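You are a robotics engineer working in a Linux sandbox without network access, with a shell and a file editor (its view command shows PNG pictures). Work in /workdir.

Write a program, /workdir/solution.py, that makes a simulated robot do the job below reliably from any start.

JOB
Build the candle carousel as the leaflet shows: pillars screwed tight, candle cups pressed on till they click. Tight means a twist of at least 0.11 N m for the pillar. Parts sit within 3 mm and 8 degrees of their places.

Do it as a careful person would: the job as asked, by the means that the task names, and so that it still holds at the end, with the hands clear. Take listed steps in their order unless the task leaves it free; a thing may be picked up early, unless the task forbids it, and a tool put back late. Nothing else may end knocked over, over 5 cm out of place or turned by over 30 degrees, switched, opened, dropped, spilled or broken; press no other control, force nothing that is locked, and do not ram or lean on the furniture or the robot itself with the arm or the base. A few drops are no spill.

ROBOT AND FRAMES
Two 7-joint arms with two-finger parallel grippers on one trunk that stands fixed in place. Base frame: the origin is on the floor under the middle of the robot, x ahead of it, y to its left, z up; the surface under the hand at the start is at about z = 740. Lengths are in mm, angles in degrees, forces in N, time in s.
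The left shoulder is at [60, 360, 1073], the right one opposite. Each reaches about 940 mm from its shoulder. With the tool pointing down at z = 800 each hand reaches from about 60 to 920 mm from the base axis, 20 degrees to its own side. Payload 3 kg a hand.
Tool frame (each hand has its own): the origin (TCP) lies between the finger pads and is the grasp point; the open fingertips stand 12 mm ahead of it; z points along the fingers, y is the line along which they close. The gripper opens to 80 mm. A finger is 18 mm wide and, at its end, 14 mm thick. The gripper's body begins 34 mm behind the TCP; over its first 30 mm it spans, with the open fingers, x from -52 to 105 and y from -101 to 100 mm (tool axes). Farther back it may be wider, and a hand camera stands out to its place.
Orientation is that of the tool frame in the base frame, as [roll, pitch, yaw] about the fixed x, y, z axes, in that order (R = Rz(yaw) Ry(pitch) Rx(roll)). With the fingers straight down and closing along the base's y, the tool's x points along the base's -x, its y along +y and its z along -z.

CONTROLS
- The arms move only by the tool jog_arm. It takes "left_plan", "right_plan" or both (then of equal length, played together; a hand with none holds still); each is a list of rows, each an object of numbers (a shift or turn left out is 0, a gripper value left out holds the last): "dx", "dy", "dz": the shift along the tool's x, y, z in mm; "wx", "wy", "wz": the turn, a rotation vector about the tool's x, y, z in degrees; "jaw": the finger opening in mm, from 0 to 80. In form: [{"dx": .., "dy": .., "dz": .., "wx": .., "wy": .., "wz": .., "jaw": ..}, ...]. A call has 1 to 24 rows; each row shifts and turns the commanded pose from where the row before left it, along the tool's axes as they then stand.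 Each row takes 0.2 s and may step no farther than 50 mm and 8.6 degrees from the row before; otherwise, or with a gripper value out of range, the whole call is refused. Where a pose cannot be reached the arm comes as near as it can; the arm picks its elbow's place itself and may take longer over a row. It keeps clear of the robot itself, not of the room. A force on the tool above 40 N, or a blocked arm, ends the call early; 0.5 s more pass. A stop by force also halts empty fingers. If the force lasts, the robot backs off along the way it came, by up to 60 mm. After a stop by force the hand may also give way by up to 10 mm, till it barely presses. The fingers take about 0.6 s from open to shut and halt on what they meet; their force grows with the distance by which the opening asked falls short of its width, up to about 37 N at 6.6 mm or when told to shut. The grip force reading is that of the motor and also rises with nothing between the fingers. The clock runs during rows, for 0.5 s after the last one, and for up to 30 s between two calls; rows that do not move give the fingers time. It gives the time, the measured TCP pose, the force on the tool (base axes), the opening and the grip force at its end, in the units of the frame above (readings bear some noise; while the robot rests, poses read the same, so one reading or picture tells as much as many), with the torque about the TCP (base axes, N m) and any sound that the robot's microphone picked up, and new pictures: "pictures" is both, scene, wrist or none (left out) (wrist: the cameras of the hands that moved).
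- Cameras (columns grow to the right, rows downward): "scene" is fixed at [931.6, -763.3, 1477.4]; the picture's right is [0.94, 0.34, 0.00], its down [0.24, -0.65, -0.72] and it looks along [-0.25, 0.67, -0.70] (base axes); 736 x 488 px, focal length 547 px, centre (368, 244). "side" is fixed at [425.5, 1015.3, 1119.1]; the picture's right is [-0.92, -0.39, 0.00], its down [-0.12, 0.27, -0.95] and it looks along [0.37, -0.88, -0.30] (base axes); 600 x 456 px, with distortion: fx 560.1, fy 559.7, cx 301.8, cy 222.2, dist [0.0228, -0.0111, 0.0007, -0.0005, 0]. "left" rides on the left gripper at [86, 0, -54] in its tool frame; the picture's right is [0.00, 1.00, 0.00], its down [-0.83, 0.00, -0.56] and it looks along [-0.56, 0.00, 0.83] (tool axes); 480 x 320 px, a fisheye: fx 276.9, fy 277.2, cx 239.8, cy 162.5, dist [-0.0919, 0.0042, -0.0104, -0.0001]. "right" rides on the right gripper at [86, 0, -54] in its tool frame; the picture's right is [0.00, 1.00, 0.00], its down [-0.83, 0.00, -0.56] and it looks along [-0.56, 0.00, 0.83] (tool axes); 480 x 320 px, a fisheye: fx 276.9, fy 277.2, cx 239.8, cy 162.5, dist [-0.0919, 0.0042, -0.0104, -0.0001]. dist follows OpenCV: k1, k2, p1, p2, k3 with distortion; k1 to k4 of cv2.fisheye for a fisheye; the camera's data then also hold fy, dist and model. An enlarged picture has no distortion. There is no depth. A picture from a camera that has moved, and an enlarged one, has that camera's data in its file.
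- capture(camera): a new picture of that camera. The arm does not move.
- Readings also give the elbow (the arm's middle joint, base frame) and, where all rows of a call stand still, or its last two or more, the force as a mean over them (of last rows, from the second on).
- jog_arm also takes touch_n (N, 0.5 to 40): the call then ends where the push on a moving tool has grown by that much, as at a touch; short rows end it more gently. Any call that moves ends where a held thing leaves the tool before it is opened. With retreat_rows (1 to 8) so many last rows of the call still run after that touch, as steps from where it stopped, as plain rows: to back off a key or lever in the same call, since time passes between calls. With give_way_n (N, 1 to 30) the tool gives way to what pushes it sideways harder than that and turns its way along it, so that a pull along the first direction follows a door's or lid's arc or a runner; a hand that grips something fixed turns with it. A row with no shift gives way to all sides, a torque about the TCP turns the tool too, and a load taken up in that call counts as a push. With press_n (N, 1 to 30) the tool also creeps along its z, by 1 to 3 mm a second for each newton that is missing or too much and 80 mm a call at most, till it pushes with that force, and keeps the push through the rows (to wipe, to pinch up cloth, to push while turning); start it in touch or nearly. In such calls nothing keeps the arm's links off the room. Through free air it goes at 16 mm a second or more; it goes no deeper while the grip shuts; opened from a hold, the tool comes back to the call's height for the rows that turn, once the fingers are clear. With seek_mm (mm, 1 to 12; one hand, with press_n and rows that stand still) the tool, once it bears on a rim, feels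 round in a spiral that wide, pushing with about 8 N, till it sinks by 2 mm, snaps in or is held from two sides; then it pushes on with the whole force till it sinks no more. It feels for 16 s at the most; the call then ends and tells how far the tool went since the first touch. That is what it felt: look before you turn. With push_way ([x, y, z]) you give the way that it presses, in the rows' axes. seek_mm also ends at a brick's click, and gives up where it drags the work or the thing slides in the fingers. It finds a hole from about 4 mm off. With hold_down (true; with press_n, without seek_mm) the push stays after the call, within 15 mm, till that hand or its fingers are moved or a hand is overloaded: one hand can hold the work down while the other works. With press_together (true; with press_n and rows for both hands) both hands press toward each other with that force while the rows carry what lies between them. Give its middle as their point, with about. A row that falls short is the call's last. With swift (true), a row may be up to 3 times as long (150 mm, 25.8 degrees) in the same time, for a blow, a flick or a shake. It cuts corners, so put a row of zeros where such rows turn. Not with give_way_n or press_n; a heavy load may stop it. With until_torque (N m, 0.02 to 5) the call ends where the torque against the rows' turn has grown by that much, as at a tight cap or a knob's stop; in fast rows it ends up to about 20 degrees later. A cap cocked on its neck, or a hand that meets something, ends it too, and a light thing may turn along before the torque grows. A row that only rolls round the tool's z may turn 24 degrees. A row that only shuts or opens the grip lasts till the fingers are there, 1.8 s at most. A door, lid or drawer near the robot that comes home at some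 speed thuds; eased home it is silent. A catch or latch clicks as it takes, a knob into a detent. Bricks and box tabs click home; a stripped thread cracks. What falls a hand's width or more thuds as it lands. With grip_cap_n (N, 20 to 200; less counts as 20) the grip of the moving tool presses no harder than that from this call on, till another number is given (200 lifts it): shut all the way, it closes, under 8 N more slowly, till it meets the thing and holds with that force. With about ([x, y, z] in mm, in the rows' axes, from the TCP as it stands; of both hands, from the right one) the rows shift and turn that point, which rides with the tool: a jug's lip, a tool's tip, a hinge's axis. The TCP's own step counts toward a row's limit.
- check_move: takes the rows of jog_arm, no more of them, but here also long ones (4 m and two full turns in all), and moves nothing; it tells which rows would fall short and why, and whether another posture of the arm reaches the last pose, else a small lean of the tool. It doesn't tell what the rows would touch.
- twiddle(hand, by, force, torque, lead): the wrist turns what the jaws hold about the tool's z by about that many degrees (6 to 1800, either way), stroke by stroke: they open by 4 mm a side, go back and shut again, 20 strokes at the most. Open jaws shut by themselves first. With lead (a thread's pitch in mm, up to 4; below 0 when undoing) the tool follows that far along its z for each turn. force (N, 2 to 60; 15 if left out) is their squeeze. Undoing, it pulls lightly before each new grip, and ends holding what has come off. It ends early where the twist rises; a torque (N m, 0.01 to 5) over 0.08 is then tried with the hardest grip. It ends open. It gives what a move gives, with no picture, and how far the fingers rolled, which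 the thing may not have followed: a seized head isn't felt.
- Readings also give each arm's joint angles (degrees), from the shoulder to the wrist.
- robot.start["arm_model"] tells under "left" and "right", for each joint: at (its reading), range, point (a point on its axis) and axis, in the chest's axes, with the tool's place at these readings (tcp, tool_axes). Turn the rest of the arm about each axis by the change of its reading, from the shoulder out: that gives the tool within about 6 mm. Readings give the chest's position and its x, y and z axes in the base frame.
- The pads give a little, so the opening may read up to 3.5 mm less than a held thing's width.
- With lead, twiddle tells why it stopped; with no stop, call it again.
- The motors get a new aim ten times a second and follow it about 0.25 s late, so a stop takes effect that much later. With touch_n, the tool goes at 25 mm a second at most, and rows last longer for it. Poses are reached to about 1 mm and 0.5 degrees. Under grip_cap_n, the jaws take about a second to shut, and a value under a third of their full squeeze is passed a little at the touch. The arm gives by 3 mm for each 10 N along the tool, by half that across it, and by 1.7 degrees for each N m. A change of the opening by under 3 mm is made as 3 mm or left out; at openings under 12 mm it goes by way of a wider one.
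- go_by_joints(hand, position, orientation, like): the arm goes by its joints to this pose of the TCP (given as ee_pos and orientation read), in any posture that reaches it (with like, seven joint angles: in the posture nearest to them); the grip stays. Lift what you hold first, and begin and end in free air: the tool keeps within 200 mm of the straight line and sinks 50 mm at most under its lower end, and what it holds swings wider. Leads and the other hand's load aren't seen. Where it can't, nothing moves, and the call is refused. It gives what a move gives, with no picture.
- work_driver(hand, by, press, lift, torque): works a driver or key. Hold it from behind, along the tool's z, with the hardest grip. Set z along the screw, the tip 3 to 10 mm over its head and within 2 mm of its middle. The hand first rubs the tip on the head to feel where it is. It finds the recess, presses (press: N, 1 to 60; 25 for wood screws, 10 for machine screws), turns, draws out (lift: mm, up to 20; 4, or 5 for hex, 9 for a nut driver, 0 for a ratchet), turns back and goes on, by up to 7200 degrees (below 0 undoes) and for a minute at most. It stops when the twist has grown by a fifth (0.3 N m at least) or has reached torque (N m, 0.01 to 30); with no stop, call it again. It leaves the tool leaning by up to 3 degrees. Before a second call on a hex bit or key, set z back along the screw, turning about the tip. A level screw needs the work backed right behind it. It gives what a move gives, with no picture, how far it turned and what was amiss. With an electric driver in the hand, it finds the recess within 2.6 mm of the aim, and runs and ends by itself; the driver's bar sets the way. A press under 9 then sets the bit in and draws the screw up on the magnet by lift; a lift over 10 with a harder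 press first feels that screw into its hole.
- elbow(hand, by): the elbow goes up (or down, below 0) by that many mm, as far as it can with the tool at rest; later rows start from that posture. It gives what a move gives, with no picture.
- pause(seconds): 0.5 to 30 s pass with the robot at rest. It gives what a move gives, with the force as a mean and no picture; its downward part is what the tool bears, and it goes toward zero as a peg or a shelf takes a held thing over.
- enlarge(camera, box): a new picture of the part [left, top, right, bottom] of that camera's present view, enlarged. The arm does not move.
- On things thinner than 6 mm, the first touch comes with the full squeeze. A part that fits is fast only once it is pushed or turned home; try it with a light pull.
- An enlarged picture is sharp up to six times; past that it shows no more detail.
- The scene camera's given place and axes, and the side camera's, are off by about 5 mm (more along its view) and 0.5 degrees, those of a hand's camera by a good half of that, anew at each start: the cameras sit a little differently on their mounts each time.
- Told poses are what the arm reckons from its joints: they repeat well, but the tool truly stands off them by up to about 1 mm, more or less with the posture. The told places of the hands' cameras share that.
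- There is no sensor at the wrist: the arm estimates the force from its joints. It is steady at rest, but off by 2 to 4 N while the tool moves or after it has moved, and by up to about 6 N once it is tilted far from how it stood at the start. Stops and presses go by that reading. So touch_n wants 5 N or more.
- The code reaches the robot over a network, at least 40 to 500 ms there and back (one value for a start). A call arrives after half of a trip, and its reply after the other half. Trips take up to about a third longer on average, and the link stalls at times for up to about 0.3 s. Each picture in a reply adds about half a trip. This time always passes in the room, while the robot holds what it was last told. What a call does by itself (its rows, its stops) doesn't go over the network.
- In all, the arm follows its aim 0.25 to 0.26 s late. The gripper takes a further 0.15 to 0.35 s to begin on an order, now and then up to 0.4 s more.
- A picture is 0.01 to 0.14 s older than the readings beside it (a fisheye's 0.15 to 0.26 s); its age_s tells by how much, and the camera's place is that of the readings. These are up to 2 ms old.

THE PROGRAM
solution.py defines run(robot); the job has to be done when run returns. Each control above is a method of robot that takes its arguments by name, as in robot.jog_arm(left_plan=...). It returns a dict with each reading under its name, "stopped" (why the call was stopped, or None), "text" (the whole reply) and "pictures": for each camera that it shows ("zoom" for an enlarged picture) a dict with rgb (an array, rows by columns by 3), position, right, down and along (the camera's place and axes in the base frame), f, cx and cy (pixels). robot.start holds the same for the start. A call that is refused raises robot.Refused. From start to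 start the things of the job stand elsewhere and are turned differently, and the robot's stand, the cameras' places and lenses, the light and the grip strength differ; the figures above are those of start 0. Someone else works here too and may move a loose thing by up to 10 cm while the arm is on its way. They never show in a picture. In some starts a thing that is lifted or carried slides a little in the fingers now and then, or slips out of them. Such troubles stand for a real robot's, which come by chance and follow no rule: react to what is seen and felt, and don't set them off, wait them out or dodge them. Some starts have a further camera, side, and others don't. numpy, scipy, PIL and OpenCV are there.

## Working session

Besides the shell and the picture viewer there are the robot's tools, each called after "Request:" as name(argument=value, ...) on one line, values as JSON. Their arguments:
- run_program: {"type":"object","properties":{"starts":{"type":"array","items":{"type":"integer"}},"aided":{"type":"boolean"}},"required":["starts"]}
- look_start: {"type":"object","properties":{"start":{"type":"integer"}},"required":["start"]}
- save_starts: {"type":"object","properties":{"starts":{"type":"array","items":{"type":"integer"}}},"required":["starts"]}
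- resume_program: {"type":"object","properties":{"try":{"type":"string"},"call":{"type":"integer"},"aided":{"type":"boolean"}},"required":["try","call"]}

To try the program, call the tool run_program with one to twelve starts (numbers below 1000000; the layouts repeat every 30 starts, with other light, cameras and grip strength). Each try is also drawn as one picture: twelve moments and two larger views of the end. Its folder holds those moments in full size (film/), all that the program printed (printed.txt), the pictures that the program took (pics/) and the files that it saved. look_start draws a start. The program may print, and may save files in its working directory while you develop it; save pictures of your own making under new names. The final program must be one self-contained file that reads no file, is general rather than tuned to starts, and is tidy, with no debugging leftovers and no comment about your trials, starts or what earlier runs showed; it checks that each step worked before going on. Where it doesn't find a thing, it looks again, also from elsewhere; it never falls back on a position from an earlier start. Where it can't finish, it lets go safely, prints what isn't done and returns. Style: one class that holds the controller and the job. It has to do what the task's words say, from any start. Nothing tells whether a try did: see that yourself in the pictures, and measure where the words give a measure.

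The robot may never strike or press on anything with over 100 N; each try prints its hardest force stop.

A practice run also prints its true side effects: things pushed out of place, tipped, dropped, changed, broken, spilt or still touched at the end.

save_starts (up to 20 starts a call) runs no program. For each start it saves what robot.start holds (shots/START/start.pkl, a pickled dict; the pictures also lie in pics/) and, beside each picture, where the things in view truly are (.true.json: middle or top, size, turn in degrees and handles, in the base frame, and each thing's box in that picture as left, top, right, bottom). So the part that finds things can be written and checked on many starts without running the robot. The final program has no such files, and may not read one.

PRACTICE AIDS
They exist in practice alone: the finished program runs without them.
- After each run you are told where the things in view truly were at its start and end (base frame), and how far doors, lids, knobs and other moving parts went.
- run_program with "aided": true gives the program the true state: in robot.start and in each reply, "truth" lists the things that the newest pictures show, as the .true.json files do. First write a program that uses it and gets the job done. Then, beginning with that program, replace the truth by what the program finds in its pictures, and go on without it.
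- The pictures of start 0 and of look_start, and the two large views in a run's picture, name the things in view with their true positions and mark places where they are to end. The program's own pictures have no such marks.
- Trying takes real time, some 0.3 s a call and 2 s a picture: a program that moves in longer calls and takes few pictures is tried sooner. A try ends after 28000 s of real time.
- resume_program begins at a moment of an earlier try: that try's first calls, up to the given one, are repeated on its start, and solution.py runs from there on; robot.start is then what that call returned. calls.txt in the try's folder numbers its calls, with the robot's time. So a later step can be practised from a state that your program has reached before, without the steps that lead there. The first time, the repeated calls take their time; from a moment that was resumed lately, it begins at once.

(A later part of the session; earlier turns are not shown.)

```bash
cd /workdir; sed -n 1,420p solution.py
```

```text
"""Builds the candle carousel in the order of its leaflet.

Lengths are in mm, angles in degrees, poses are 4 x 4 matrices in the base frame.
Every part is a set of convex solids with its origin under the middle of its foot.
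The same solids serve to find a part by its colours, to measure it by its edges
and to keep the hands clear of it.
"""
from contextlib import suppress
from functools import lru_cache
from itertools import count, product
from types import SimpleNamespace

import cv2
import numpy as np
from scipy.ndimage import maximum_filter1d
from scipy.spatial import ConvexHull
from scipy.spatial.transform import Rotation


def shift(x=0.0, y=0.0, z=0.0):
    pose = np.eye(4)
    pose[:3, 3] = x, y, z
    return pose


def turn(x=0.0, y=0.0, z=0.0):
    pose = np.eye(4)
    pose[:3, :3] = Rotation.from_rotvec([x, y, z], degrees=True).as_matrix()
    return pose


def polar(radius, angle, z=0.0):
    return shift(radius * np.cos(np.radians(angle)), radius * np.sin(np.radians(angle)), z)


def pointing(azimuth, tilt=0.0):
    """A hand whose camera is on the side of the azimuth, with its fingers tilted toward that side."""
    return turn(z=azimuth) @ turn(y=-tilt) @ turn(x=180)


def carry(pose, points):
    return np.asarray(points) @ pose[:3, :3].T + pose[:3, 3]


def heading(pose):
    return np.degrees(np.arctan2(pose[1, 0], pose[0, 0]))


def lean(pose):
    return np.degrees(np.arccos(np.clip(pose[2, 2], -1, 1)))


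def wrap(angle, period=360):
    return (angle + period / 2) % period - period / 2


def lathe(*profile, at=np.eye(4)):
    """Corners of a round solid from (radius, height) pairs."""
    angles = np.linspace(0, 2 * np.pi, 64 if profile[0][0] > 30 else 24, endpoint=False)
    grow = 1 + (np.pi / len(angles)) ** 2 / 6
    return carry(at, [(grow * r * np.cos(a), grow * r * np.sin(a), z) for r, z in profile for a in angles])


def mouth(radius, z, at=np.eye(4)):
    """The rim of a hole, as a thin disc."""
    return lathe((radius, z - 0.3), (radius, z), at=at)


def prism(half_width, *side):
    """Corners of a solid from its (x, z) side view."""
    return np.array([(x, y, z) for x, z in side for y in (-half_width, half_width)], float)


def box(xs, ys, zs):
    return np.array(list(product(xs, ys, zs)), float)


STUDS = [polar(70, a, 20) for a in (0, 180)]
PEGS = [polar(88, a, 20) for a in (45, 135, 315, 225)]
RINGS = {'tree': polar(34, 150, 6), 'house': polar(34, 30, 6), 'dog': polar(34, 270, 6)}
HOLDERS = [shift(x, 0, 8) for x in (-112, -70, -28, 14)]
SPIKES = [shift(x, 0, 8) for x in (62, 112)]
FOOT = ('pale', lathe((11, 0), (11, 8)))
BLADE = carry(shift(z=15) @ turn(x=31), [(x, s * y, z) for x, y in ((14, 4.5), (78, 17), (85, 9))
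                                         for s in (-1, 1) for z in (-1, 1)])
SOLIDS = {
    'base': [('brown', lathe((110, 0), (110, 17), (107, 20))), ('brass', lathe((12, 20), (12, 24))),
             ('steel', lathe((4, 24), (4, 40), (2, 43)))]
            + [('steel', lathe((3, 0), (3, 12), at=p)) for p in STUDS]
            + [('brass', lathe((3, 0), (3, 6.2), (2, 7.4), at=p)) for p in PEGS],
    'pillar': [('pale', lathe((11, 0), (11, 15), (7.5, 20))),
               ('pale', lathe((7.5, 20), (9.5, 30), (9.5, 105), (7, 113))),
               ('pale', lathe((7, 113), (11, 119), (11, 125))), ('pale', lathe((4, 125), (4, 140), (2, 143)))],
    'platter': [('white', lathe((50, 0), (50, 6))), ('pale', lathe((9, 6), (9, 31), (4, 38))),
                ('brass', lathe((4, 38), (4, 167), (2, 170)))]
               + [('white', s) for p in RINGS.values() for s in (lathe((15, 0), (15, 6), at=p), mouth(13.4, 6, p))],
    'ring': [('white', lathe((15, 0), (15, 6))), ('white', mouth(13.4, 6))],
    'tree': [FOOT, ('green', lathe((12, 11), (7, 23.5))), ('green', lathe((11, 23.5), (6, 36))),
             ('green', lathe((9, 36), (0.7, 52)))],
    'house': [FOOT, ('red', prism(9, (-10, 8), (10, 8), (10, 31), (0, 41.3), (-10, 31))),
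              ('white', prism(10.6, (-12.8, 30), (-11.5, 28.7), (0, 41), (0, 43))),
              ('white', prism(10.6, (12.8, 30), (11.5, 28.7), (0, 41), (0, 43))),
              ('black', prism(9.3, (-5, 8.5), (5, 8.5), (5, 20), (0, 24), (-5, 20)))],
    'dog': [FOOT, ('brown', prism(7, (-10, 8), (9, 8), (8, 33.5), (-1.5, 33.5), (-11, 16))),
            ('brown', prism(7, (-2, 34), (9, 33.5), (15, 37), (15, 41.5), (8.4, 47), (-2, 47))),
            ('red', box((-2, 9), (-7.4, 7.4), (30.5, 33.5))), ('black', box((-1.7, 4), (-8.2, 8.2), (34.4, 46.2)))],
    'cup': [('brass', lathe((11, 0), (11, 7.3))), ('brass', lathe((11, 7.3), (15, 9.4), (15, 11.4))),
            ('brass', lathe((10.5, 11.4), (10.5, 28))), ('brass', mouth(8.2, 28))],
    'candle': [('red', lathe((6.5, 0), (6.5, 70), (2, 76))), ('white', lathe((0.6, 76), (0.6, 83)))],
    'beam': [('brown', box((-85, 85), (-11, 11), (0, 12))), ('brown', mouth(5.25, 12))]
            + [('brown', mouth(4.75, 12, shift(x))) for x in (-70, 70)],
    'fan': [('pale', lathe((15, 0), (15, 25), (8, 29))), ('red', lathe((8, 29), (8, 47), (5, 50)))]
           + [('pale', carry(turn(z=a), BLADE)) for a in range(0, 360, 45)],
    'rack': [('pale', box((-134, 134), (-24, 24), (0, 8)))]
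            + [('pale', lathe((2.3, 0), (2.3, 12), at=p)) for p in SPIKES]
            + [('pale', s) for p in HOLDERS for s in (lathe((12, 0), (12, 18), at=p), mouth(7.5, 18, p))],
    'leaflet': [('white', prism(212, (0, 0), (148, 260), (149, 259), (1, 0))),
                ('white', box((2, 190), (-212, 212), (0, 1)))],
    'pad': [('black', np.r_[box((-8.8, 8.8), (0, 9.5), (-5.5, 9.7)), box((-6, 6), (0, 9.5), (12,))])],
    'finger': [('steel', box((-8.8, 8.8), (9.8, 14), (-5.5, 12))),
               ('steel', np.r_[box((-8.5, 8.5), (7.6, 14), (-5.6,)), box((-11, 11), (14, 26), (-23, -36))])],
    'palm': [('white', np.r_[box((-21, 21), (-100, 100), (-34,)), box((-32, 32), (-100, 100), (-100, -75))])],
    'wrist': [('black', box((-52, -30), (-15, 15), (-85, -43))),
              ('black', carry(shift(93, 0, -66) @ turn(y=-34), box((-14, 14), (-14, 14), (-14, 14)))),
              ('black', prism(10, (28, -101), (28, -84), (82, -63), (88, -82))),
              ('white', lathe((46, -195), (46, -100))), ('black', box((-30, 30), (-104, 104), (-145, -85)))],
}
# Each colour is a stretch in (log red/green, log blue/green, log brightness) against the table's, and its scatter.
COLOURS = {
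    'table': ((0, 0, 0.15), (0, -0.03, -0.7), (0.06, 0.08, 0.3)),
    'white': ((0.23, 0.15, 0.8), (0.23, 0.12, 0.1), (0.06, 0.07, 0.3)),
    'pale': ((0.32, -0.03, 0.5), (0.45, -0.35, -0.2), (0.05, 0.08, 0.3)),
    'brown': ((0.45, 0.05, 0.05), (0.8, -0.55, -1.0), (0.08, 0.1, 0.4)),
    'brass': ((0.35, -0.6, 0), (0.75, -2.2, -1.5), (0.15, 0.18, 0.8)),
    'green': ((-0.3, -0.35, -0.6), (-0.62, -0.58, -0.9), (0.1, 0.15, 0.6)),
    'red': ((1.05, -0.1, -0.4), (1.7, -0.1, -1.0), (0.13, 0.25, 0.6)),
}
OTHER, HIDDEN = len(COLOURS), len(COLOURS) + 1
KINDS = ('leaflet', 'base', 'platter', 'fan', 'rack', 'beam', 'cup', 'cup', 'cup', 'cup', 'tree', 'house', 'dog')
# The turns at which a part is looked for, and the turn after which its outline repeats.
TURNS = dict(leaflet=range(-42, 43, 6), fan=range(0, 45, 5), rack=range(0, 360, 5), beam=range(0, 180, 6),
             house=(0, 60, 120), dog=range(0, 360, 60))
PERIODS = dict(base=180, platter=120, fan=45, house=180, dog=360)
# The ways to hold each part: (height, azimuth, tilt, offset toward the azimuth). The rough ones only serve to set
# it down somewhere handier. SAME_AFTER gives the turn that makes no difference to a part that isn't round.
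SQUARE = [(25, a, t, 0) for t in (0, -15, -30, -36, 15, 30) for a in range(0, 360, 90)]
GRASPS = {
    'base': [(38, 0, t, 0) for t in (0, -10, -20, -30)],
    'pillar': [(117, 0, t, 0) for t in (0, -10, -20)],
    'platter': [(148, 0, 0, 0)] + [(152, 0, t, 0) for t in (-10, -20)],
    'tree': [(24, 0, t, 0) for t in (0, -15, -30, -36)],
    'house': [way for way in SQUARE if way[1] < 180],
    'dog': SQUARE,
    'cup': [(24.5, 0, 0, 0)] + [(26.5, 0, t, 0) for t in (-10, -20, -30, 15, 30)],
    'candle': [(55, 0, t, 0) for t in (0, -10)] + [(58, 0, t, 0) for t in (-20, -30, 15, 30)],
    'beam': [(14, 0, 0, x) for x in (-36, 36)],
    'fan': [(43, 0, 0, 0)] + [(44.5, 0, t, 0) for t in (-10, -20)],
}
STRETCHED = [(25, 0, t, 0) for t in (20, 33, 43)] + [(26, 0, 43, x) for x in (-5, -9)]
ASKEW = [(h, a, t, x) for h, _, t, x in [(25, 0, 0, 0), *STRETCHED] for a in range(0, 360, 15)]
ROUGH = dict(tree=STRETCHED, cup=[(27.5, 0, 43, x) for x in (0, -5, -9)], dog=ASKEW,
             house=[way for way in ASKEW if way[1] < 180],
             fan=[(45, 0, -32, 2), (45, 0, 33, -2), (46, 0, 43, -4), (46, 0, 43, -8)], candle=[(62, 0, -42, 2)],
             pillar=[(121, 0, -35, 0)], platter=[(158, 0, -35, 0)], beam=[(15.5, 0, t, 0) for t in (0, 20, 35)])
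SAME_AFTER = dict(beam=180, house=180, dog=360)
# Where along its axis a part that has fallen over is taken.
WAISTS = dict(pillar=118, candle=58, tree=23, house=23, dog=23, cup=19, platter=100)
# How deep each part goes into or over its seat, how high it may stop and still have entered, and how wide it is held.
DEPTHS = dict(pillar=12, platter=19, tree=6, house=6, dog=6, cup=8, candle=18, beam=49, fan=18)
ENTERED = dict(pillar=7, platter=6, tree=3, house=3, dog=3, cup=5, candle=6, beam=4, fan=6)
WIDTHS = dict(base=8, pillar=22, platter=8, tree=24, house=26, dog=22, cup=24, candle=13, beam=22, fan=16)
# Shifts, toward the hand's camera and across, for one try after another at a seat.
PECKS = ((0, 0), (-1.3, 0), (1.3, 0), (-2.6, 0), (0, 1.2), (0, -1.2), (2.6, 0))
TIGHT = 0.115
HANDS = dict(left=1, right=-1)
NOWHERE = shift(x=-1000)
MARGINS = (1.5, 3, 4.5, 7.5, 12)
CELL, CORNER, EXTENT = 1.5, np.array([390.0, -825.0]), (1100, 580)


@lru_cache(None)
def shape(kind):
    """Faces and edges of a part's solids, points along the edges, and coloured points within."""
    planes, firsts, edges, sides, dots, inner = [], [], [], [], [], []
    hulls = [ConvexHull(corners) for _, corners in SOLIDS[kind]]
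    random = np.random.default_rng(0)
    for (colour, corners), hull in zip(SOLIDS[kind], hulls):
        first_edge = len(edges)
        firsts.append(sum(map(len, planes)))
        planes.append(np.unique(hull.equations.round(4), axis=0))
        for face, others in enumerate(hull.neighbors):
            for k, other in enumerate(others):
                if other > face and hull.equations[face, :3] @ hull.equations[other, :3] < 0.9999:
                    edges.append(corners[np.delete(hull.simplices[face], k)])
                    sides.append(hull.equations[[face, other]])
        lines = [np.linspace(a, b, 2 + int(np.linalg.norm(b - a) / 4)) for a, b in edges[first_edge:]]
        dots.append(np.concatenate(lines))
        if colour in COLOURS:
            number = int(150 * hull.area / sum(h.area for h in hulls))
            mixed = random.beta(0.5, 0.5, (number, 1))
            points = mixed * random.choice(dots[-1], number) + (1 - mixed) * random.choice(dots[-1], number)
            inner += [(colour, p) for p in 0.85 * points + 0.15 * corners.mean(0)]
    corners, sides = np.concatenate([c for _, c in SOLIDS[kind]]), np.array(sides)
    middle = (corners.min(0) + corners.max(0)) / 2
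    if kind in ('house', 'dog', 'tree', 'cup'):
        inner += [('table', p) for p in lathe((28, 0), (32, 0))]
    return SimpleNamespace(planes=np.concatenate(planes), firsts=firsts, edges=np.array(edges), sides=sides,
                           sharp=(sides[:, 0, :3] * sides[:, 1, :3]).sum(1) < 0.88, corners=corners,
                           dots=dots, inner=inner, middle=middle, radius=np.linalg.norm(corners - middle, axis=1).max())


@lru_cache(None)
def skin(kind):
    """Points about 5 mm apart all over a part's surface."""
    points = list(shape(kind).dots)
    for _, corners in SOLIDS[kind]:
        planes = ConvexHull(corners).equations
        grid = box(*(np.arange(low, high, 5) for low, high in zip(corners.min(0), corners.max(0))))
        gaps = grid @ planes[:, :3].T + planes[:, 3]
        points.append((grid - planes[gaps.argmax(1), :3] * gaps.max(1)[:, None])[abs(gaps.max(1) + 2.5) < 2.6])
    points = np.concatenate(points)
    return points[np.unique((points / 4).round(), axis=0, return_index=True)[1]]


def resting(kind, attitude):
    """The pose in which a part, turned like this, rests on z = 0 with its middle over the origin."""
    form = shape(kind)
    return shift(*-carry(attitude, form.middle)[:2], -carry(attitude, form.corners)[:, 2].min()) @ attitude


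def fallen_poses(kind):
    """The ways in which a part comes to rest when it has fallen over, each in all its turns."""
    centre = np.mean([point for colour, point in shape(kind).inner if colour != 'table'], 0)
    for face in range(0, 360, 90 if kind in SAME_AFTER else 360):
        lying = min((resting(kind, turn(y=slant) @ turn(z=face)) for slant in range(84, 108)),
                    key=lambda pose: carry(pose, centre)[2])
        yield [turn(z=angle) @ lying for angle in range(0, 360, 6 if shape(kind).radius > 35 else 15)]
    if kind == 'cup':
        yield [resting(kind, turn(y=180))]


def corners_of(item):
    return carry(item.pose, shape(item.kind).corners)


def new_part(kind, pose, holder=None, serials=count()):
    """A thing in the room. Its holder is the part that it stands in or on, if that isn't the table."""
    return SimpleNamespace(serial=next(serials), kind=kind, pose=pose, holder=holder,
                           fast=False, doubtful=False, shaken=False)


class Carousel:
    """The controller and the job. A step that goes wrong raises RuntimeError, and is tried again after a new look."""

    def __init__(self, robot):
        self.robot, self.reading = robot, dict(robot.start)
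        self.arms, self.chest = robot.start['arm_model'], shift(*robot.start['chest position'])
        self.lenses = {hand: robot.start['pictures'][hand] for hand in HANDS}
        self.aims = {hand: self.tool(hand) for hand in HANDS}
        self.mounts = {hand: np.linalg.inv(self.tool(hand)) @ self.camera_pose(self.lenses[hand]) for hand in HANDS}
        self.corrections = {hand: np.eye(4) for hand in HANDS}
        self.greens, self.surveys = {}, 0
        self.table, self.inland, self.site = 740, None, None
        self.active, self.held, self.grasp, self.origin = None, None, None, None
        self.opened, self.bare_tint = 80, 0.0
        self.parts = [new_part(kind, NOWHERE) for kind in KINDS]
        rack = self.the('rack')
        self.parts += [new_part(kind, rack.pose @ slot, rack)
                       for kind, slots in (('pillar', SPIKES), ('candle', HOLDERS)) for slot in slots]

    def the(self, kind):
        return next(item for item in self.parts if item.kind == kind)

    def stack(self, item):
        """The part and all that stands on it."""
        return [item] + [upper for other in self.parts if other.holder is item for upper in self.stack(other)]

    def besides(self, *items):
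        return [item for item in self.parts if item not in items]

    def put_at(self, item, pose):
        change = pose @ np.linalg.inv(item.pose)
        for other in self.stack(item):
            other.pose = change @ other.pose

    # ------------------------------------------------------------------ measuring by edges

    @staticmethod
    def fisheye(picture, rays):
        """Where rays, given in the camera's axes, meet a fisheye picture."""
        off_axis = np.linalg.norm(rays[..., :2], axis=-1, keepdims=True) + 1e-9
        angle = np.minimum(np.arctan2(off_axis, rays[..., 2:]), 1.25)
        bent = angle * np.polyval([*picture['dist'][::-1], 1], angle ** 2)
        return (picture['cx'], picture['cy']) + rays[..., :2] * bent / off_axis * (picture['f'], picture['fy'])

    @staticmethod
    def camera_pose(picture):
        pose, axes = shift(*picture['position']), np.column_stack([picture[k] for k in ('right', 'down', 'along')])
        pose[:3, :3] = Rotation.from_matrix(axes).as_matrix()
        return pose

    def make_view(self, picture, correction=np.eye(4), screens=()):
        """A picture without distortion, with its camera's pose and the parts of the hand that stand in it."""
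        rgb, focal = np.asarray(picture['rgb'], np.float32), picture['f']
        centre = np.array([picture['cx'], picture['cy']]) - 0.5
        if picture.get('model') == 'fisheye':
            focal, centre = 330, np.array([450.0, 280.0])
            rays = np.dstack([*np.meshgrid(np.arange(900) - centre[0], np.arange(560) - centre[1]),
                              np.full((560, 900), focal)])
            rgb = self.sample(rgb, self.fisheye(picture, rays) - 0.5)
        smooth = cv2.GaussianBlur(rgb, (0, 0), 0.9)
        light = cv2.GaussianBlur(rgb.mean(2), (0, 0), 6)[..., None] + 25
        gx = cv2.Sobel(smooth, cv2.CV_32F, 1, 0, scale=1 / 8) / light
        gy = cv2.Sobel(smooth, cv2.CV_32F, 0, 1, scale=1 / 8) / light
        tensor = np.dstack([(gx * gx - gy * gy).sum(2), 2 * (gx * gy).sum(2)])
        return SimpleNamespace(
            camera=self.camera_pose(picture) @ correction, focal=focal, centre=centre, screens=list(screens),
            rgb=rgb, slopes=(gx, gy), grain=tensor / (np.linalg.norm(tensor, axis=2, keepdims=True) + 0.05 ** 2))

    @staticmethod
    def project(view, points):
        local = (points - view.camera[:3, 3]) @ view.camera[:3, :3]
        return view.centre + view.focal * local[..., :2] / np.maximum(local[..., 2:], 1)

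    @staticmethod
    def in_frame(view, pixels, margin=3):
        return ((pixels > margin) & (pixels < np.array(view.rgb.shape[1::-1]) - 1 - margin)).all(-1)

    @staticmethod
    def sample(image, pixels):
        pixels = np.asarray(pixels, np.float32)
        return cv2.remap(image, pixels[..., 0], pixels[..., 1], cv2.INTER_LINEAR)

    @staticmethod
    def entries(item, eye, points):
        """For each point and each solid of the part: how far along the way from the eye it is entered, if at all."""
        form, inverse = shape(item.kind), np.linalg.inv(item.pose)
        normals, offsets = form.planes[:, :3].T, form.planes[:, 3] + 0.12
        start, end = (np.float32(carry(inverse, p) @ normals + offsets) for p in (eye, points))
        cut = start / np.where(np.abs(start - end) < 1e-6, 1e-6, start - end)
        enter = np.maximum.reduceat(np.where(start > 0, np.where(end > 0, 2, cut), 0), form.firsts, 1)
        leave = np.minimum.reduceat(np.where((start <= 0) & (end > 0), cut, 1), form.firsts, 1)
        return np.where(enter < leave, enter, np.inf)

    def in_sight(self, view, points, screens):
        """Which points the camera sees past the given parts."""
        seen = np.ones(len(points), bool)
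        eye = view.camera[:3, 3]
        rays = points - eye
        for screen in screens:
            form = shape(screen.kind)
            middle = carry(screen.pose, form.middle) - eye
            nearest = rays * np.clip(rays @ middle / (rays * rays).sum(1), 0, 1)[:, None]
            near = np.flatnonzero(seen & (np.linalg.norm(nearest - middle, axis=1) < form.radius))
            if len(near):
                seen[near] = np.isinf(self.entries(screen, eye, points[near])).all(1)
        return seen

    def outline(self, view, parts, screens):
        """Points a few pixels apart on the parts' visible edges, with the edges' normals in the picture."""
        edges = []
        for item in parts:
            form = shape(item.kind)
            eye = carry(np.linalg.inv(item.pose), view.camera[:3, 3])
            facing = (form.sides[..., :3] @ eye + form.sides[..., 3] > 0).sum(1)
            edges.append(carry(item.pose, form.edges[(facing == 1) | (facing == 2) & form.sharp]))
        edges = np.concatenate(edges)
        ends = self.project(view, edges)
        along = ends[:, 1] - ends[:, 0]
        lengths = np.minimum(np.linalg.norm(along, axis=1), 1500) + 1e-6
        reach = np.cumsum(lengths)
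        marks = np.arange(1, reach[-1], np.clip(reach[-1] / 500, 2, 5))
        k = np.searchsorted(reach, marks)
        points = edges[k, 1] + (edges[k, 0] - edges[k, 1]) * ((reach[k] - marks) / lengths[k])[:, None]
        normals = along[k, ::-1] * (1, -1) / (np.linalg.norm(along[k], axis=1, keepdims=True) + 1e-9)
        keep = np.flatnonzero(self.in_frame(view, self.project(view, points)))
        keep = keep[self.in_sight(view, points[keep], [*parts, *screens, *view.screens])]
        return points[keep], normals[keep]

    def traces(self, views, parts, screens, frame, spread, focus):
        """For each view the outline's pixels and normals, how the pixels follow each freedom, and their weights.

        Edges that run in a rare direction weigh more, so that a long part's sides don't outvote its ends.
        """
        result = []
        for view in views:
            points, normals = self.outline(view, parts, screens)
            if focus:
                wanted = focus(carry(np.linalg.inv(parts[0].pose), points))
                points, normals = points[wanted], normals[wanted]
            if len(points) > 8:
                pixels = self.project(view, points)
                nudged = [carry(self.displacement(frame, step), points) for step in np.diag(spread) * 0.01]
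                follow = np.stack([(self.project(view, p) - pixels) * 100 for p in nudged], -1)
                weights = ((normals @ normals[::4].T) ** 8 + 0.02).mean(1) ** -0.6
                result.append((view, pixels, normals, follow, weights / weights.mean()))
        return result

    @staticmethod
    def displacement(frame, step):
        return frame @ shift(*step[:3]) @ turn(*step[3:]) @ np.linalg.inv(frame)

    def search_edges(self, traces, tries):
        """The step, in units of the spread, that lays the outlines best on the pictures' edges."""
        random = np.random.default_rng(0)
        sweep = max(np.sqrt((follow ** 2).sum((1, 2)).mean()) for *_, follow, _ in traces)
        best, width = np.zeros((1, 6)), 1.0
        while True:
            steps = best[random.integers(len(best), size=tries)] + random.uniform(-width, width, (tries, 6))
            steps[:len(best)] = best
            scores = np.zeros(tries)
            for view, pixels, normals, follow, weights in traces:
                few = slice(None, None, 1 + len(pixels) // 300)
                grain = cv2.GaussianBlur(view.grain, (0, 0), max(0.8, sweep * width / 14))
                found = self.sample(grain, pixels[few] + np.einsum('nij,sj->sni', follow[few], steps, optimize=True))
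                doubled = np.c_[normals[:, 0] ** 2 - normals[:, 1] ** 2, 2 * normals.prod(1)] * weights[:, None]
                scores += found.reshape(tries, -1) @ doubled[few].ravel().astype(np.float32) * few.step
            best = steps[np.argsort(-scores)[:12]]
            if sweep * width < 12:
                return best[0]
```

```bash
cd /workdir; sed -n 420,830p solution.py
```

```text
                return best[0]
            width, tries = width / 3, max(tries // 2, 200)

    def nearest_edges(self, view, pixels, normals, width):
        """How far along its normal each pixel lies from an edge of the picture, and how clear that edge is."""
        offsets = np.arange(-3 * width - 1, 3 * width + 1.1, 0.5)
        line = pixels[:, None] + offsets[:, None] * normals[:, None]
        gx, gy = (self.sample(slope, line) for slope in view.slopes)
        nx, ny = normals.T[..., None, None]
        across, along = (np.linalg.norm(g, axis=2) for g in (gx * nx + gy * ny, gx * ny - gy * nx))
        before, here, after = across[:, :-2], across[:, 1:-1], across[:, 2:]
        clear = np.maximum(here - 1.5 * along[:, 1:-1], 0) * ((here >= before) & (here > after))
        clear = clear ** 2 / (clear ** 2 + 0.03 ** 2)
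        k = (np.arange(len(pixels)), np.argmax(clear * np.exp(-0.5 * (offsets[1:-1] / width / 1.5) ** 2), 1))
        peak = 0.25 * (after[k] - before[k]) / np.maximum(2 * here[k] - before[k] - after[k], 1e-6)
        return offsets[1:-1][k[1]] + np.clip(peak, -0.5, 0.5), clear[k]

    def fit(self, parts, views, spread, screens, frame, tries=1500, focus=None):
        """Moves the parts as one till their outline lies on the pictures' edges.

        The spread gives the shifts and turns, in the frame's axes, by which they may be off. The focus tells which
        points, in the first part's frame, count. Returns the share of the outline that found an edge.
        """
        spread, origins = np.array(spread, float), [item.pose for item in parts]
        step, support = np.zeros(6), 0.0
        for widths in ((), (3, 2.5, 2), (1.5, 1.2, 1.2)):
            traces = self.traces(views, parts, screens, frame, spread, focus)
            if not traces:
                return 0.0
            change = self.search_edges(traces, tries) if tries and not widths else np.zeros(6)
            for width in widths:
                matrix, vector, found = 4 * np.eye(6), -4 * (step + change), []
                for view, pixels, normals, follow, weights in traces:
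                    gaps, clear = self.nearest_edges(view, pixels + follow @ change, normals, width)
                    found.append(weights * clear / (1 + (gaps / width) ** 2) ** 2)
                    rows = np.einsum('ni,nij->nj', normals, follow)
                    matrix += 0.3 * (rows.T * found[-1]) @ rows
                    vector += 0.3 * (rows.T * found[-1]) @ gaps
                change += np.linalg.solve(matrix, vector)
                support = np.concatenate(found).mean()
            step += change * (spread > 0)
            for item, origin in zip(parts, origins):
                item.pose = self.displacement(frame, step * spread) @ origin
        return support

    @staticmethod
    def hand_parts(tool, opening):
        """The two pads, the two fingers and the palm."""
        sides = [tool @ turn(z=a) @ shift(y=opening / 2) for a in (0, 180)]
        return [new_part(kind, side) for kind in ('pad', 'finger') for side in sides] + [new_part('palm', tool)]

    # ------------------------------------------------------------------ finding by colours

    @staticmethod
    def table_colour(view):
        red, green, blue = np.moveaxis(view.rgb, 2, 0)
        return np.median(view.rgb[(green > 1.04 * red) & (green > 1.08 * blue)], 0)

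    def silhouette(self, view, parts, grow=0):
        """The pixels that the parts cover."""
        mask = np.zeros(view.rgb.shape[:2], np.uint8)
        for item in parts:
            for dots in shape(item.kind).dots:
                points = carry(item.pose, dots)
                points = points[(points - view.camera[:3, 3]) @ view.camera[:3, 2] > 10]
                if len(points):
                    cv2.fillConvexPoly(mask, cv2.convexHull(self.project(view, points).round().astype(np.int32)), 1)
        return cv2.dilate(mask, np.ones((2 * grow + 1,) * 2, np.uint8)) > 0

    def label(self, view, green):
        """Gives each pixel of the view its colour's number."""
        logs = np.log(cv2.GaussianBlur(view.rgb, (0, 0), 0.7) + 4) - np.log(green + 4)
        tint = np.dstack([logs[..., 0] - logs[..., 1], logs[..., 2] - logs[..., 1], logs.mean(2)])
        gaps = []
        for first, last, scatter in COLOURS.values():
            offset, stretch = (tint - first) / scatter, np.subtract(last, first) / scatter
            along = np.clip(offset @ stretch / (stretch @ stretch), 0, 1)
            gaps.append(np.linalg.norm(offset - along[..., None] * stretch, axis=2))
        view.labels = np.argmin([*gaps, np.full_like(gaps[0], 3.2)], 0).astype(np.uint8)
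        view.labels[self.silhouette(view, view.screens, 3) | (view.rgb.max(2) < 4)] = HIDDEN
        return view

    @staticmethod
    def merits(kind, colour):
        """What a pixel of each colour counts where this colour of the part is expected."""
        names = list(COLOURS)
        merit = np.full(HIDDEN + 1, -0.3, np.float32)
        merit[[names.index(c) for c, _ in SOLIDS[kind] if c in names]] = 0.4
        if colour == 'red':
            merit[names.index('brown')] = 0.6
        merit[[0, names.index(colour) if colour in names else OTHER, HIDDEN]] = -1, 1, 0
        return np.float32([0.1] + [-1] * OTHER + [0]) if colour == 'table' else merit

    def likeness(self, item, views, screens):
        """How well the pictures bear the part's colours where it is thought to be: -1 to 1, and 0 if unseen."""
        points = carry(item.pose, [point for colour, point in shape(item.kind).inner if colour != 'table'])
        merits = np.array([self.merits(item.kind, colour) for colour, _ in SOLIDS[item.kind]])
        total, number = 0.0, 0.25 * len(points)
        for view in views:
            seen = points[self.in_frame(view, self.project(view, points)) & self.in_sight(view, points, screens)]
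            found = view.labels[tuple(self.project(view, seen).round().astype(int).T[::-1])]
            total += merits[self.entries(item, view.camera[:3, 3], seen).argmin(1), found].sum()
            number += (found != HIDDEN).sum()
        return total / number

    @staticmethod
    def plan_view(view, labels, z):
        """A view's labels laid on the plane at height z, on every second cell of the table's map."""
        cells = np.array([[0, 2 * CELL, CORNER[0]], [2 * CELL, 0, CORNER[1]], [0, 0, z]])
        cells[:, 2] -= view.camera[:3, 3]
        lens = np.array([[view.focal, 0, view.centre[0]], [0, view.focal, view.centre[1]], [0, 0, 1]])
        return cv2.warpPerspective(labels, lens @ view.camera[:3, :3].T @ cells, (EXTENT[0] // 2, EXTENT[1] // 2),
                                   flags=cv2.WARP_INVERSE_MAP | cv2.INTER_NEAREST, borderValue=HIDDEN)

    def find_table(self, views):
        """Maps how far each spot lies within the table's edge, and hides what the views show beyond it."""
        green = np.any([self.plan_view(view, view.labels, self.table) == 0 for view in views], 0)
        green = cv2.morphologyEx(np.uint8(green), cv2.MORPH_OPEN, np.ones((9, 9), np.uint8))
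        top = np.zeros_like(green)
        cv2.fillConvexPoly(top, cv2.convexHull(cv2.findNonZero(green)), 1)
        self.inland = cv2.distanceTransform(top, cv2.DIST_L2, 5) * 2 * CELL
        cells = np.argwhere(self.inland > 8)
        points = np.c_[CORNER + 2 * CELL * cells, np.full(len(cells), self.table)]
        for view in views:
            mask = np.zeros_like(view.labels)
            cv2.fillConvexPoly(mask, cv2.convexHull(self.project(view, points).astype(np.int32)), 1)
            view.labels[mask == 0] = HIDDEN

    def search(self, stack, poses, views, known, region):
        """Slides a stack in each of these poses over a region; returns the pose in which its colours fit best."""
        marks = [(item.kind, colour, carry(np.linalg.inv(stack[0].pose) @ item.pose, point))
                 for item in stack for colour, point in shape(item.kind).inner][::1 + len(stack) // 2]
        labels = [np.where(self.silhouette(view, known, 2), HIDDEN, view.labels) for view in views]

        @lru_cache(None)
        def evidence(kind, colour, level):
            merit = np.resize(np.int16(self.merits(kind, colour) * 10), 256)
            table = np.dstack([merit, np.int16(merit != 0) * 10])
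            layers = sum(cv2.LUT(cv2.merge([self.plan_view(view, seen, level)] * 2), table)
                         for view, seen in zip(views, labels))
            return np.pad(layers, ((100, 100), (100, 100), (0, 0)))

        best, (rows, columns) = (-1, None), self.inland.shape
        for pose in poses:
            sums = np.zeros((rows, columns, 2), np.int16)
            for kind, colour, point in marks:
                x, y, z = carry(pose, point)
                i, j = 100 + round(x / 2 / CELL), 100 + round(y / 2 / CELL)
                sums += evidence(kind, colour, 4 * round(z / 4))[i:i + rows, j:j + columns]
            scores = sums[..., 0] / (sums[..., 1] + np.float32(6 * len(marks))) * region
            scores = cv2.GaussianBlur(scores, (0, 0), 0.8)
            if scores.max() > best[0]:
                spot = CORNER + 2 * CELL * np.array(np.unravel_index(scores.argmax(), scores.shape))
                best = scores.max(), shift(*spot) @ pose
        return best[1]

    # ------------------------------------------------------------------ reach and room

    def chain(self, hand, joints):
        """The tool's poses at these joint angles, and a point and the axis of each joint."""
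        model = self.arms[hand]
        frames, points, axes = np.tile(self.chest, (len(joints), 1, 1)), [], []
        for angles, point, axis in zip((joints - model['at']).T, np.array(model['point']), np.array(model['axis'])):
            points.append(frames[:, :3, :3] @ point + frames[:, :3, 3])
            axes.append(frames[:, :3, :3] @ axis)
            step = np.tile(np.eye(4), (len(joints), 1, 1))
            step[:, :3, :3] = Rotation.from_rotvec(np.outer(angles, axis), degrees=True).as_matrix()
            step[:, :3, 3] = point - step[:, :3, :3] @ point
            frames = frames @ step
        home = shift(*model['tcp'])
        home[:3, :3] = np.transpose(model['tool_axes'])
        return frames @ home, np.stack(points, 1), np.stack(axes, 1)

    def postures(self, hand, tools):
        """Joint angles with the elbow up for these tool poses, and how many degrees they keep from a limit."""
        joints, free = np.tile([0.0, 25, 0, 90, 0, 65, 0], (len(tools), 1)), [0, 1, 3, 4, 5]
        for _ in range(14):
            reached, points, axes = self.chain(hand, joints)
            error = np.c_[(tools - reached)[:, :3, 3], 200 * (tools - reached)[:, :3, 2]]
            slopes = np.concatenate([np.cross(axes, reached[:, None, :3, 3] - points),
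                                     np.cross(axes, 200 * reached[:, None, :3, 2])], 2)[:, free]
            damped = slopes @ slopes.transpose(0, 2, 1) + 100 * np.eye(5)
            step = np.linalg.solve(damped, slopes @ error[..., None])[..., 0]
            joints[:, free] += np.degrees(step) / np.maximum(1, abs(step).max(1, keepdims=True) / 0.4)
        sine = (np.cross(reached[:, :3, 0], tools[:, :3, 0]) * axes[:, 6]).sum(1)
        roll = np.degrees(np.arctan2(sine, (reached[:, :3, 0] * tools[:, :3, 0]).sum(1)))
        low, high = np.array(self.arms[hand]['range']).T
        middle = (low[6] + high[6]) / 2
        joints[:, 6] = middle + wrap(roll - middle)
        low[3:6], high[4] = (28, -100, 0), 100
        spare = np.minimum(joints - low, high - joints).min(1)
        return joints, np.where(np.linalg.norm(error, axis=1) < 2, spare, -90)

    def relief(self, parts, margins=MARGINS):
        """Maps of the heights above which the parts are cleared by each of the margins, and by the forearm."""
        slices = []
        for item in parts:
            for dots in shape(item.kind).dots:
                points = carry(item.pose, dots)
                cells = ((points[:, :2] - CORNER) / CELL).round().astype(np.int32)[:, ::-1]
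                top = points[:, 2].max()
                slices += [(z, cv2.convexHull(cells[points[:, 2] > z - 8]))
                           for z in np.arange(top, points[:, 2].min(), -4)]
        heights = np.zeros(EXTENT[::-1], np.int16)
        for z, corners in sorted(slices, key=lambda piece: piece[0]):
            cv2.fillConvexPoly(heights, corners, round(z))
        maps, kernels = [], [cv2.getStructuringElement(form, (3, 3)) for form in (cv2.MORPH_RECT, cv2.MORPH_CROSS)]
        for step in range(1, 37):
            heights = cv2.dilate(heights, kernels[step % 5 not in (1, 4)])
            if step * CELL in (*margins, 54):
                maps.append(np.maximum(heights + round(0.8 * step * CELL), round(self.table + 0.1 * step * CELL)))
        return maps

    @staticmethod
    def rise(maps, points):
        """How far each set of points (sets, xyz, points) must rise to be above each map."""
        rows, columns = (np.clip((points[:, k] - np.float32(CORNER[k])) / CELL + 0.5, 0, EXTENT[1 - k] - 1)
                         for k in (0, 1))
        cells = np.int32(rows) * EXTENT[0] + np.int32(columns)
        return np.array([(heights.take(cells) - points[:, 2]).max(1) for heights in maps])

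    def lifts_needed(self, hand, tools, joints, body, maps):
        """For each margin, how far each tool pose must rise for the arm and these points of the hand to be clear."""
        _, points, axes = self.chain(hand, joints)
        elbow, wrist = points[:, 3], points[:, 5] - (0, 0, 12)
        links = [wrist + (elbow - wrist) * share + axes[:, 5] * side
                 for share in (0, 0.15, 0.3) for side in (-70, 0, 70)]
        points = np.float32(tools[:, :3]) @ np.float32(np.c_[body, np.ones(len(body))].T)
        return np.maximum(self.rise(maps[-1:], np.stack(links, 2)), self.rise(maps[:-1], points))

    def hand_body(self, opening):
        pieces = [carry(item.pose, skin(item.kind)) for item in self.hand_parts(np.eye(4), opening)]
        return np.concatenate([*pieces, skin('wrist')])

    def ease(self, hand, tools, opening, maps, least=2.5):
        """How comfortably the hand comes down to each pose: by its clearance and reach, and 0 if under the least."""
        flat = tools.reshape(-1, 4, 4)
        joints, spare = self.postures(hand, np.concatenate([flat, shift(z=110) @ flat]))
        joints, spare = joints[:len(flat)], spare.reshape(2, -1).min(0)
        result, near = np.zeros(len(flat)), (spare > 3) & (flat[:, 2, 2] < -0.48)
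        if near.any():
            clear = self.lifts_needed(hand, flat[near], joints[near], self.hand_body(opening), maps) < 0
            result[near] = np.minimum(np.array((0, *MARGINS))[clear.sum(0)], spare[near] / 2.5)
            result[near] *= 1 - abs(joints[near, 6] + 45) / 2000
        return (result * (result > least)).reshape(tools.shape[:-2])

    @staticmethod
    @lru_cache(None)
    def grasps(kind):
        """Tool poses in the part's frame: a row for each way to hold it, a column for each like turn of it."""
        return np.array([[turn(z=angle) @ polar(offset, azimuth, z) @ pointing(azimuth, tilt)
                          for angle in range(0, 360, SAME_AFTER.get(kind, 15))]
                         for z, azimuth, tilt, offset in GRASPS[kind] + ROUGH.get(kind, [])])

    # ------------------------------------------------------------------ moving

    def tool(self, hand):
        pose = shift(*self.reading[hand + '_ee_pos'])
        pose[:3, :3] = Rotation.from_euler('xyz', self.reading[hand + '_orientation'], degrees=True).as_matrix()
        return pose

    def jog(self, hand, rows, **options):
        """Plays rows, and returns why they were stopped, or None."""
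        for first in range(0, len(rows), 24):
            self.reading.update(self.robot.jog_arm(**{hand + '_plan': rows[first:first + 24]}, **options))
            if self.reading['stopped']:
                break
        off = np.linalg.inv(self.aims[hand]) @ self.tool(hand)
        if self.reading['stopped'] or 'press_n' in options or np.linalg.norm(off[:3, 3]) > 4:
            self.aims[hand] = self.tool(hand)
        if self.held and hand == self.active:
            self.put_at(self.held, self.tool(hand) @ np.linalg.inv(self.grasp))
        return self.reading['stopped']

    def move(self, hand, poses, pace=45, **options):
        """Goes straight from pose to pose, by `pace` mm a row at most."""
        rows = []
        for pose in poses:
            change = np.linalg.inv(self.aims[hand]) @ pose
            way, spin = change[:3, 3], Rotation.from_matrix(change[:3, :3]).as_rotvec(degrees=True)
            number = int(max(np.linalg.norm(way) / pace, np.linalg.norm(spin) / 8)) + 1
            for k in range(number):
                step = np.r_[way @ turn(*spin * k / number)[:3, :3], spin] / number
                rows.append(dict(zip(('dx', 'dy', 'dz', 'wx', 'wy', 'wz'), step.tolist())))
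            self.aims[hand] = pose
        return self.jog(hand, rows, **options)

    def glide(self, hand, poses, pace=45, **options):
        """A move through free air, which ends at rest on its last pose."""
        for way in (poses, poses[-1:], poses[-1:]):
            if self.move(hand, [*way, poses[-1], poses[-1]], pace, **options):
                raise RuntimeError(f'the {hand} hand was stopped on its way: {self.reading["stopped"]}')
            if np.linalg.norm((self.tool(hand) - poses[-1])[:3, 3]) < 2:
                return
            self.aims[hand] = self.tool(hand)
        raise RuntimeError(f'the {hand} hand does not reach its goal')

    def jaws(self, hand, opening, **options):
        self.jog(hand, [{'jaw': opening}], **options)
        return self.reading[hand + '_opening']

    def headroom(self, hand, tools, joints, margin):
        """How far each tool pose must rise for the hand and its load to clear all else."""
        load = self.stack(self.held) if self.held and hand == self.active else []
        body = np.concatenate([self.hand_body(self.reading[hand + '_opening']),
                               *(carry(np.linalg.inv(self.tool(hand)) @ item.pose, skin(item.kind)) for item in load)])
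        return self.lifts_needed(hand, tools, joints, body, self.relief(self.besides(*load), [margin]))[0]

    def travel(self, hand, goal, least=0.0):
        """Goes over everything to the lowest clear pose that lies at least so high above the goal."""
        ends = self.postures(hand, goal[None])[0]
        goal = shift(z=max(least, self.headroom(hand, goal[None], ends, 7.5)[0])) @ goal
        now, end = np.array(self.reading[hand + '_joint angles']), self.postures(hand, goal[None])[0][0]
        joints = np.linspace(now, end, 4 + 3 * int((abs(end - now) / (3, 3, 5, 4, 6, 6, 6.5)).max()))
        path = self.chain(hand, joints)[0]
        path[0], path[-1] = self.aims[hand], goal
        heights = maximum_filter1d(path[:, 2, 3] + np.maximum(self.headroom(hand, path, joints, 12) + 8, 0), 11)
        path[:, 2, 3] = np.minimum(np.maximum.accumulate(heights), np.maximum.accumulate(heights[::-1])[::-1])
        self.glide(hand, [path[0], *path[::3], path[-1], goal])

    def lookout(self, hand, straight_down):
        """Where a hand looks over the table from. Each survey looks from other places than the one before."""
        side = HANDS[hand] * (330, 240, 420)[self.surveys % 3]
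        return shift(720, side, 1050) @ pointing(0, 34) if straight_down else shift(620, side, 1100) @ pointing(180)

    def park(self, hand):
        self.travel(hand, shift(450, 540 * HANDS[hand], 1080) @ pointing(90 * HANDS[hand]))

    def use(self, hand):
        """Gives one hand the table to itself."""
        for other in HANDS:
            if other != hand and self.active in (None, other):
                self.park(other)
        self.active = hand

    def press(self, hand, force, rows, **options):
        """Presses straight down while the rows run."""
        down = (-self.tool(hand)[2, :3]).tolist()
        return self.jog(hand, rows, press_n=force, push_way=down, **options)

    # ------------------------------------------------------------------ looking

    def view_from(self, hand, picture):
        fingers = self.hand_parts(self.tool(hand), self.reading[hand + '_opening'])
        return self.make_view(picture, self.corrections[hand], fingers)

    def wide_view(self, hand):
        view = self.view_from(hand, self.robot.capture(camera=hand)['pictures'][hand])
        if hand not in self.greens:
            self.greens[hand] = self.table_colour(view)
        return self.label(view, self.greens[hand])

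    def close_view(self, hand, points):
        """An enlarged picture round these points."""
        lens = self.lenses[hand]
        pixels = self.fisheye(lens, carry(np.linalg.inv(self.tool(hand) @ self.mounts[hand]), points))
        half = np.clip(np.ptp(pixels, axis=0).max() / 2 + 12, 40, 158)
        middle = np.clip((pixels.min(0) + pixels.max(0)) / 2, half, np.array(lens['rgb'].shape[1::-1]) - half)
        frame = [round(edge) for edge in (*(middle - half), *(middle + half))]
        return self.view_from(hand, self.robot.enlarge(camera=hand, box=frame)['pictures']['zoom'])

    def calibrate(self, hand):
        """Finds how the hand's camera truly sits, from where it sees the open pads."""
        self.jaws(hand, 80)
        views = [self.close_view(hand, carry(self.tool(hand), box((-4, 16), (side * 36, side * 56), (-12, 8))))
                 for side in (-1, 1)]
        fingers, camera = views[0].screens, views[0].camera
        for view in views:
            view.screens = []
        before = fingers[0].pose
        if self.fit(fingers[:2], views, (6, 6, 11, 0, 0, 0.6), fingers[2:], camera) > 0.2:
            self.corrections[hand] = np.linalg.inv(camera) @ before @ np.linalg.inv(fingers[0].pose) @ camera

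    def locate(self, item, views, spread, frame=None, starts=(np.eye(4),), focus=None):
        """Fits a part, with what is fast on it, from the best of these first steps. Returns support and pose."""
        body, options = [item] + [other for other in self.parts if other.holder is item and other.fast], []
        frame = shift(*carry(item.pose, shape(item.kind).middle)) if frame is None else frame
        for start in starts:
            trial = [new_part(other.kind, frame @ start @ np.linalg.inv(frame) @ other.pose) for other in body]
            tries = 1500 // len(starts) + 200
            support = self.fit(trial, views, spread, self.besides(*body), frame @ start, tries, focus)
            options.append((support, trial[0].pose if support > 0.06 else item.pose))
        return max(options, key=lambda option: option[0])

    def measure(self, item, *details, **options):
        """Locates a part and notes its pose. What stands on it goes along."""
        support, pose = self.locate(item, *details, **options)
        self.put_at(item, pose)
        return support

    def orient(self, item, views, within=180, off=6):
        """Finds where a part is and how it is turned, within so many mm and degrees of what is thought."""
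        within = min(within, PERIODS[item.kind] // 2)
        if item.kind == 'base':
            support = self.measure(item, views, (off, off, 0, 0, 0, 0))
            self.put_at(item, self.spot_studs(item, views[0], within))
            return support
        starts = [turn(z=angle) for angle in range(-within, within + 1, 15)]
        self.measure(item, views, (off, off, 0, 0, 0, 10), starts=starts)
        return self.measure(item, views, (2, 2, 0, 0, 0, 8))

    def spot_studs(self, base, view, within):
        """The turn of the base that lays its studs and pegs on the spots that stand out most from the wood."""
        poses = [base.pose @ turn(z=angle) for angle in np.arange(-within, within, 0.5)]
        spots = np.array([carry(pose, [seat[:3, 3] + (0, 0, 4) for seat in STUDS + PEGS]) for pose in poses])
        scale = view.focal / np.linalg.norm((view.camera - base.pose)[:3, 3])
        wood = np.log(cv2.medianBlur(np.uint8(view.rgb), 2 * int(9 * scale) + 1) + np.float32(8))
        odd = np.linalg.norm(cv2.GaussianBlur(np.log(view.rgb + 8), (0, 0), 0.7) - wood, axis=2)
        pixels = self.project(view, spots)
        odd = np.sqrt(self.sample(cv2.GaussianBlur(odd, (0, 0), 1.5 * scale), pixels))
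        seen = self.in_frame(view, pixels)
```

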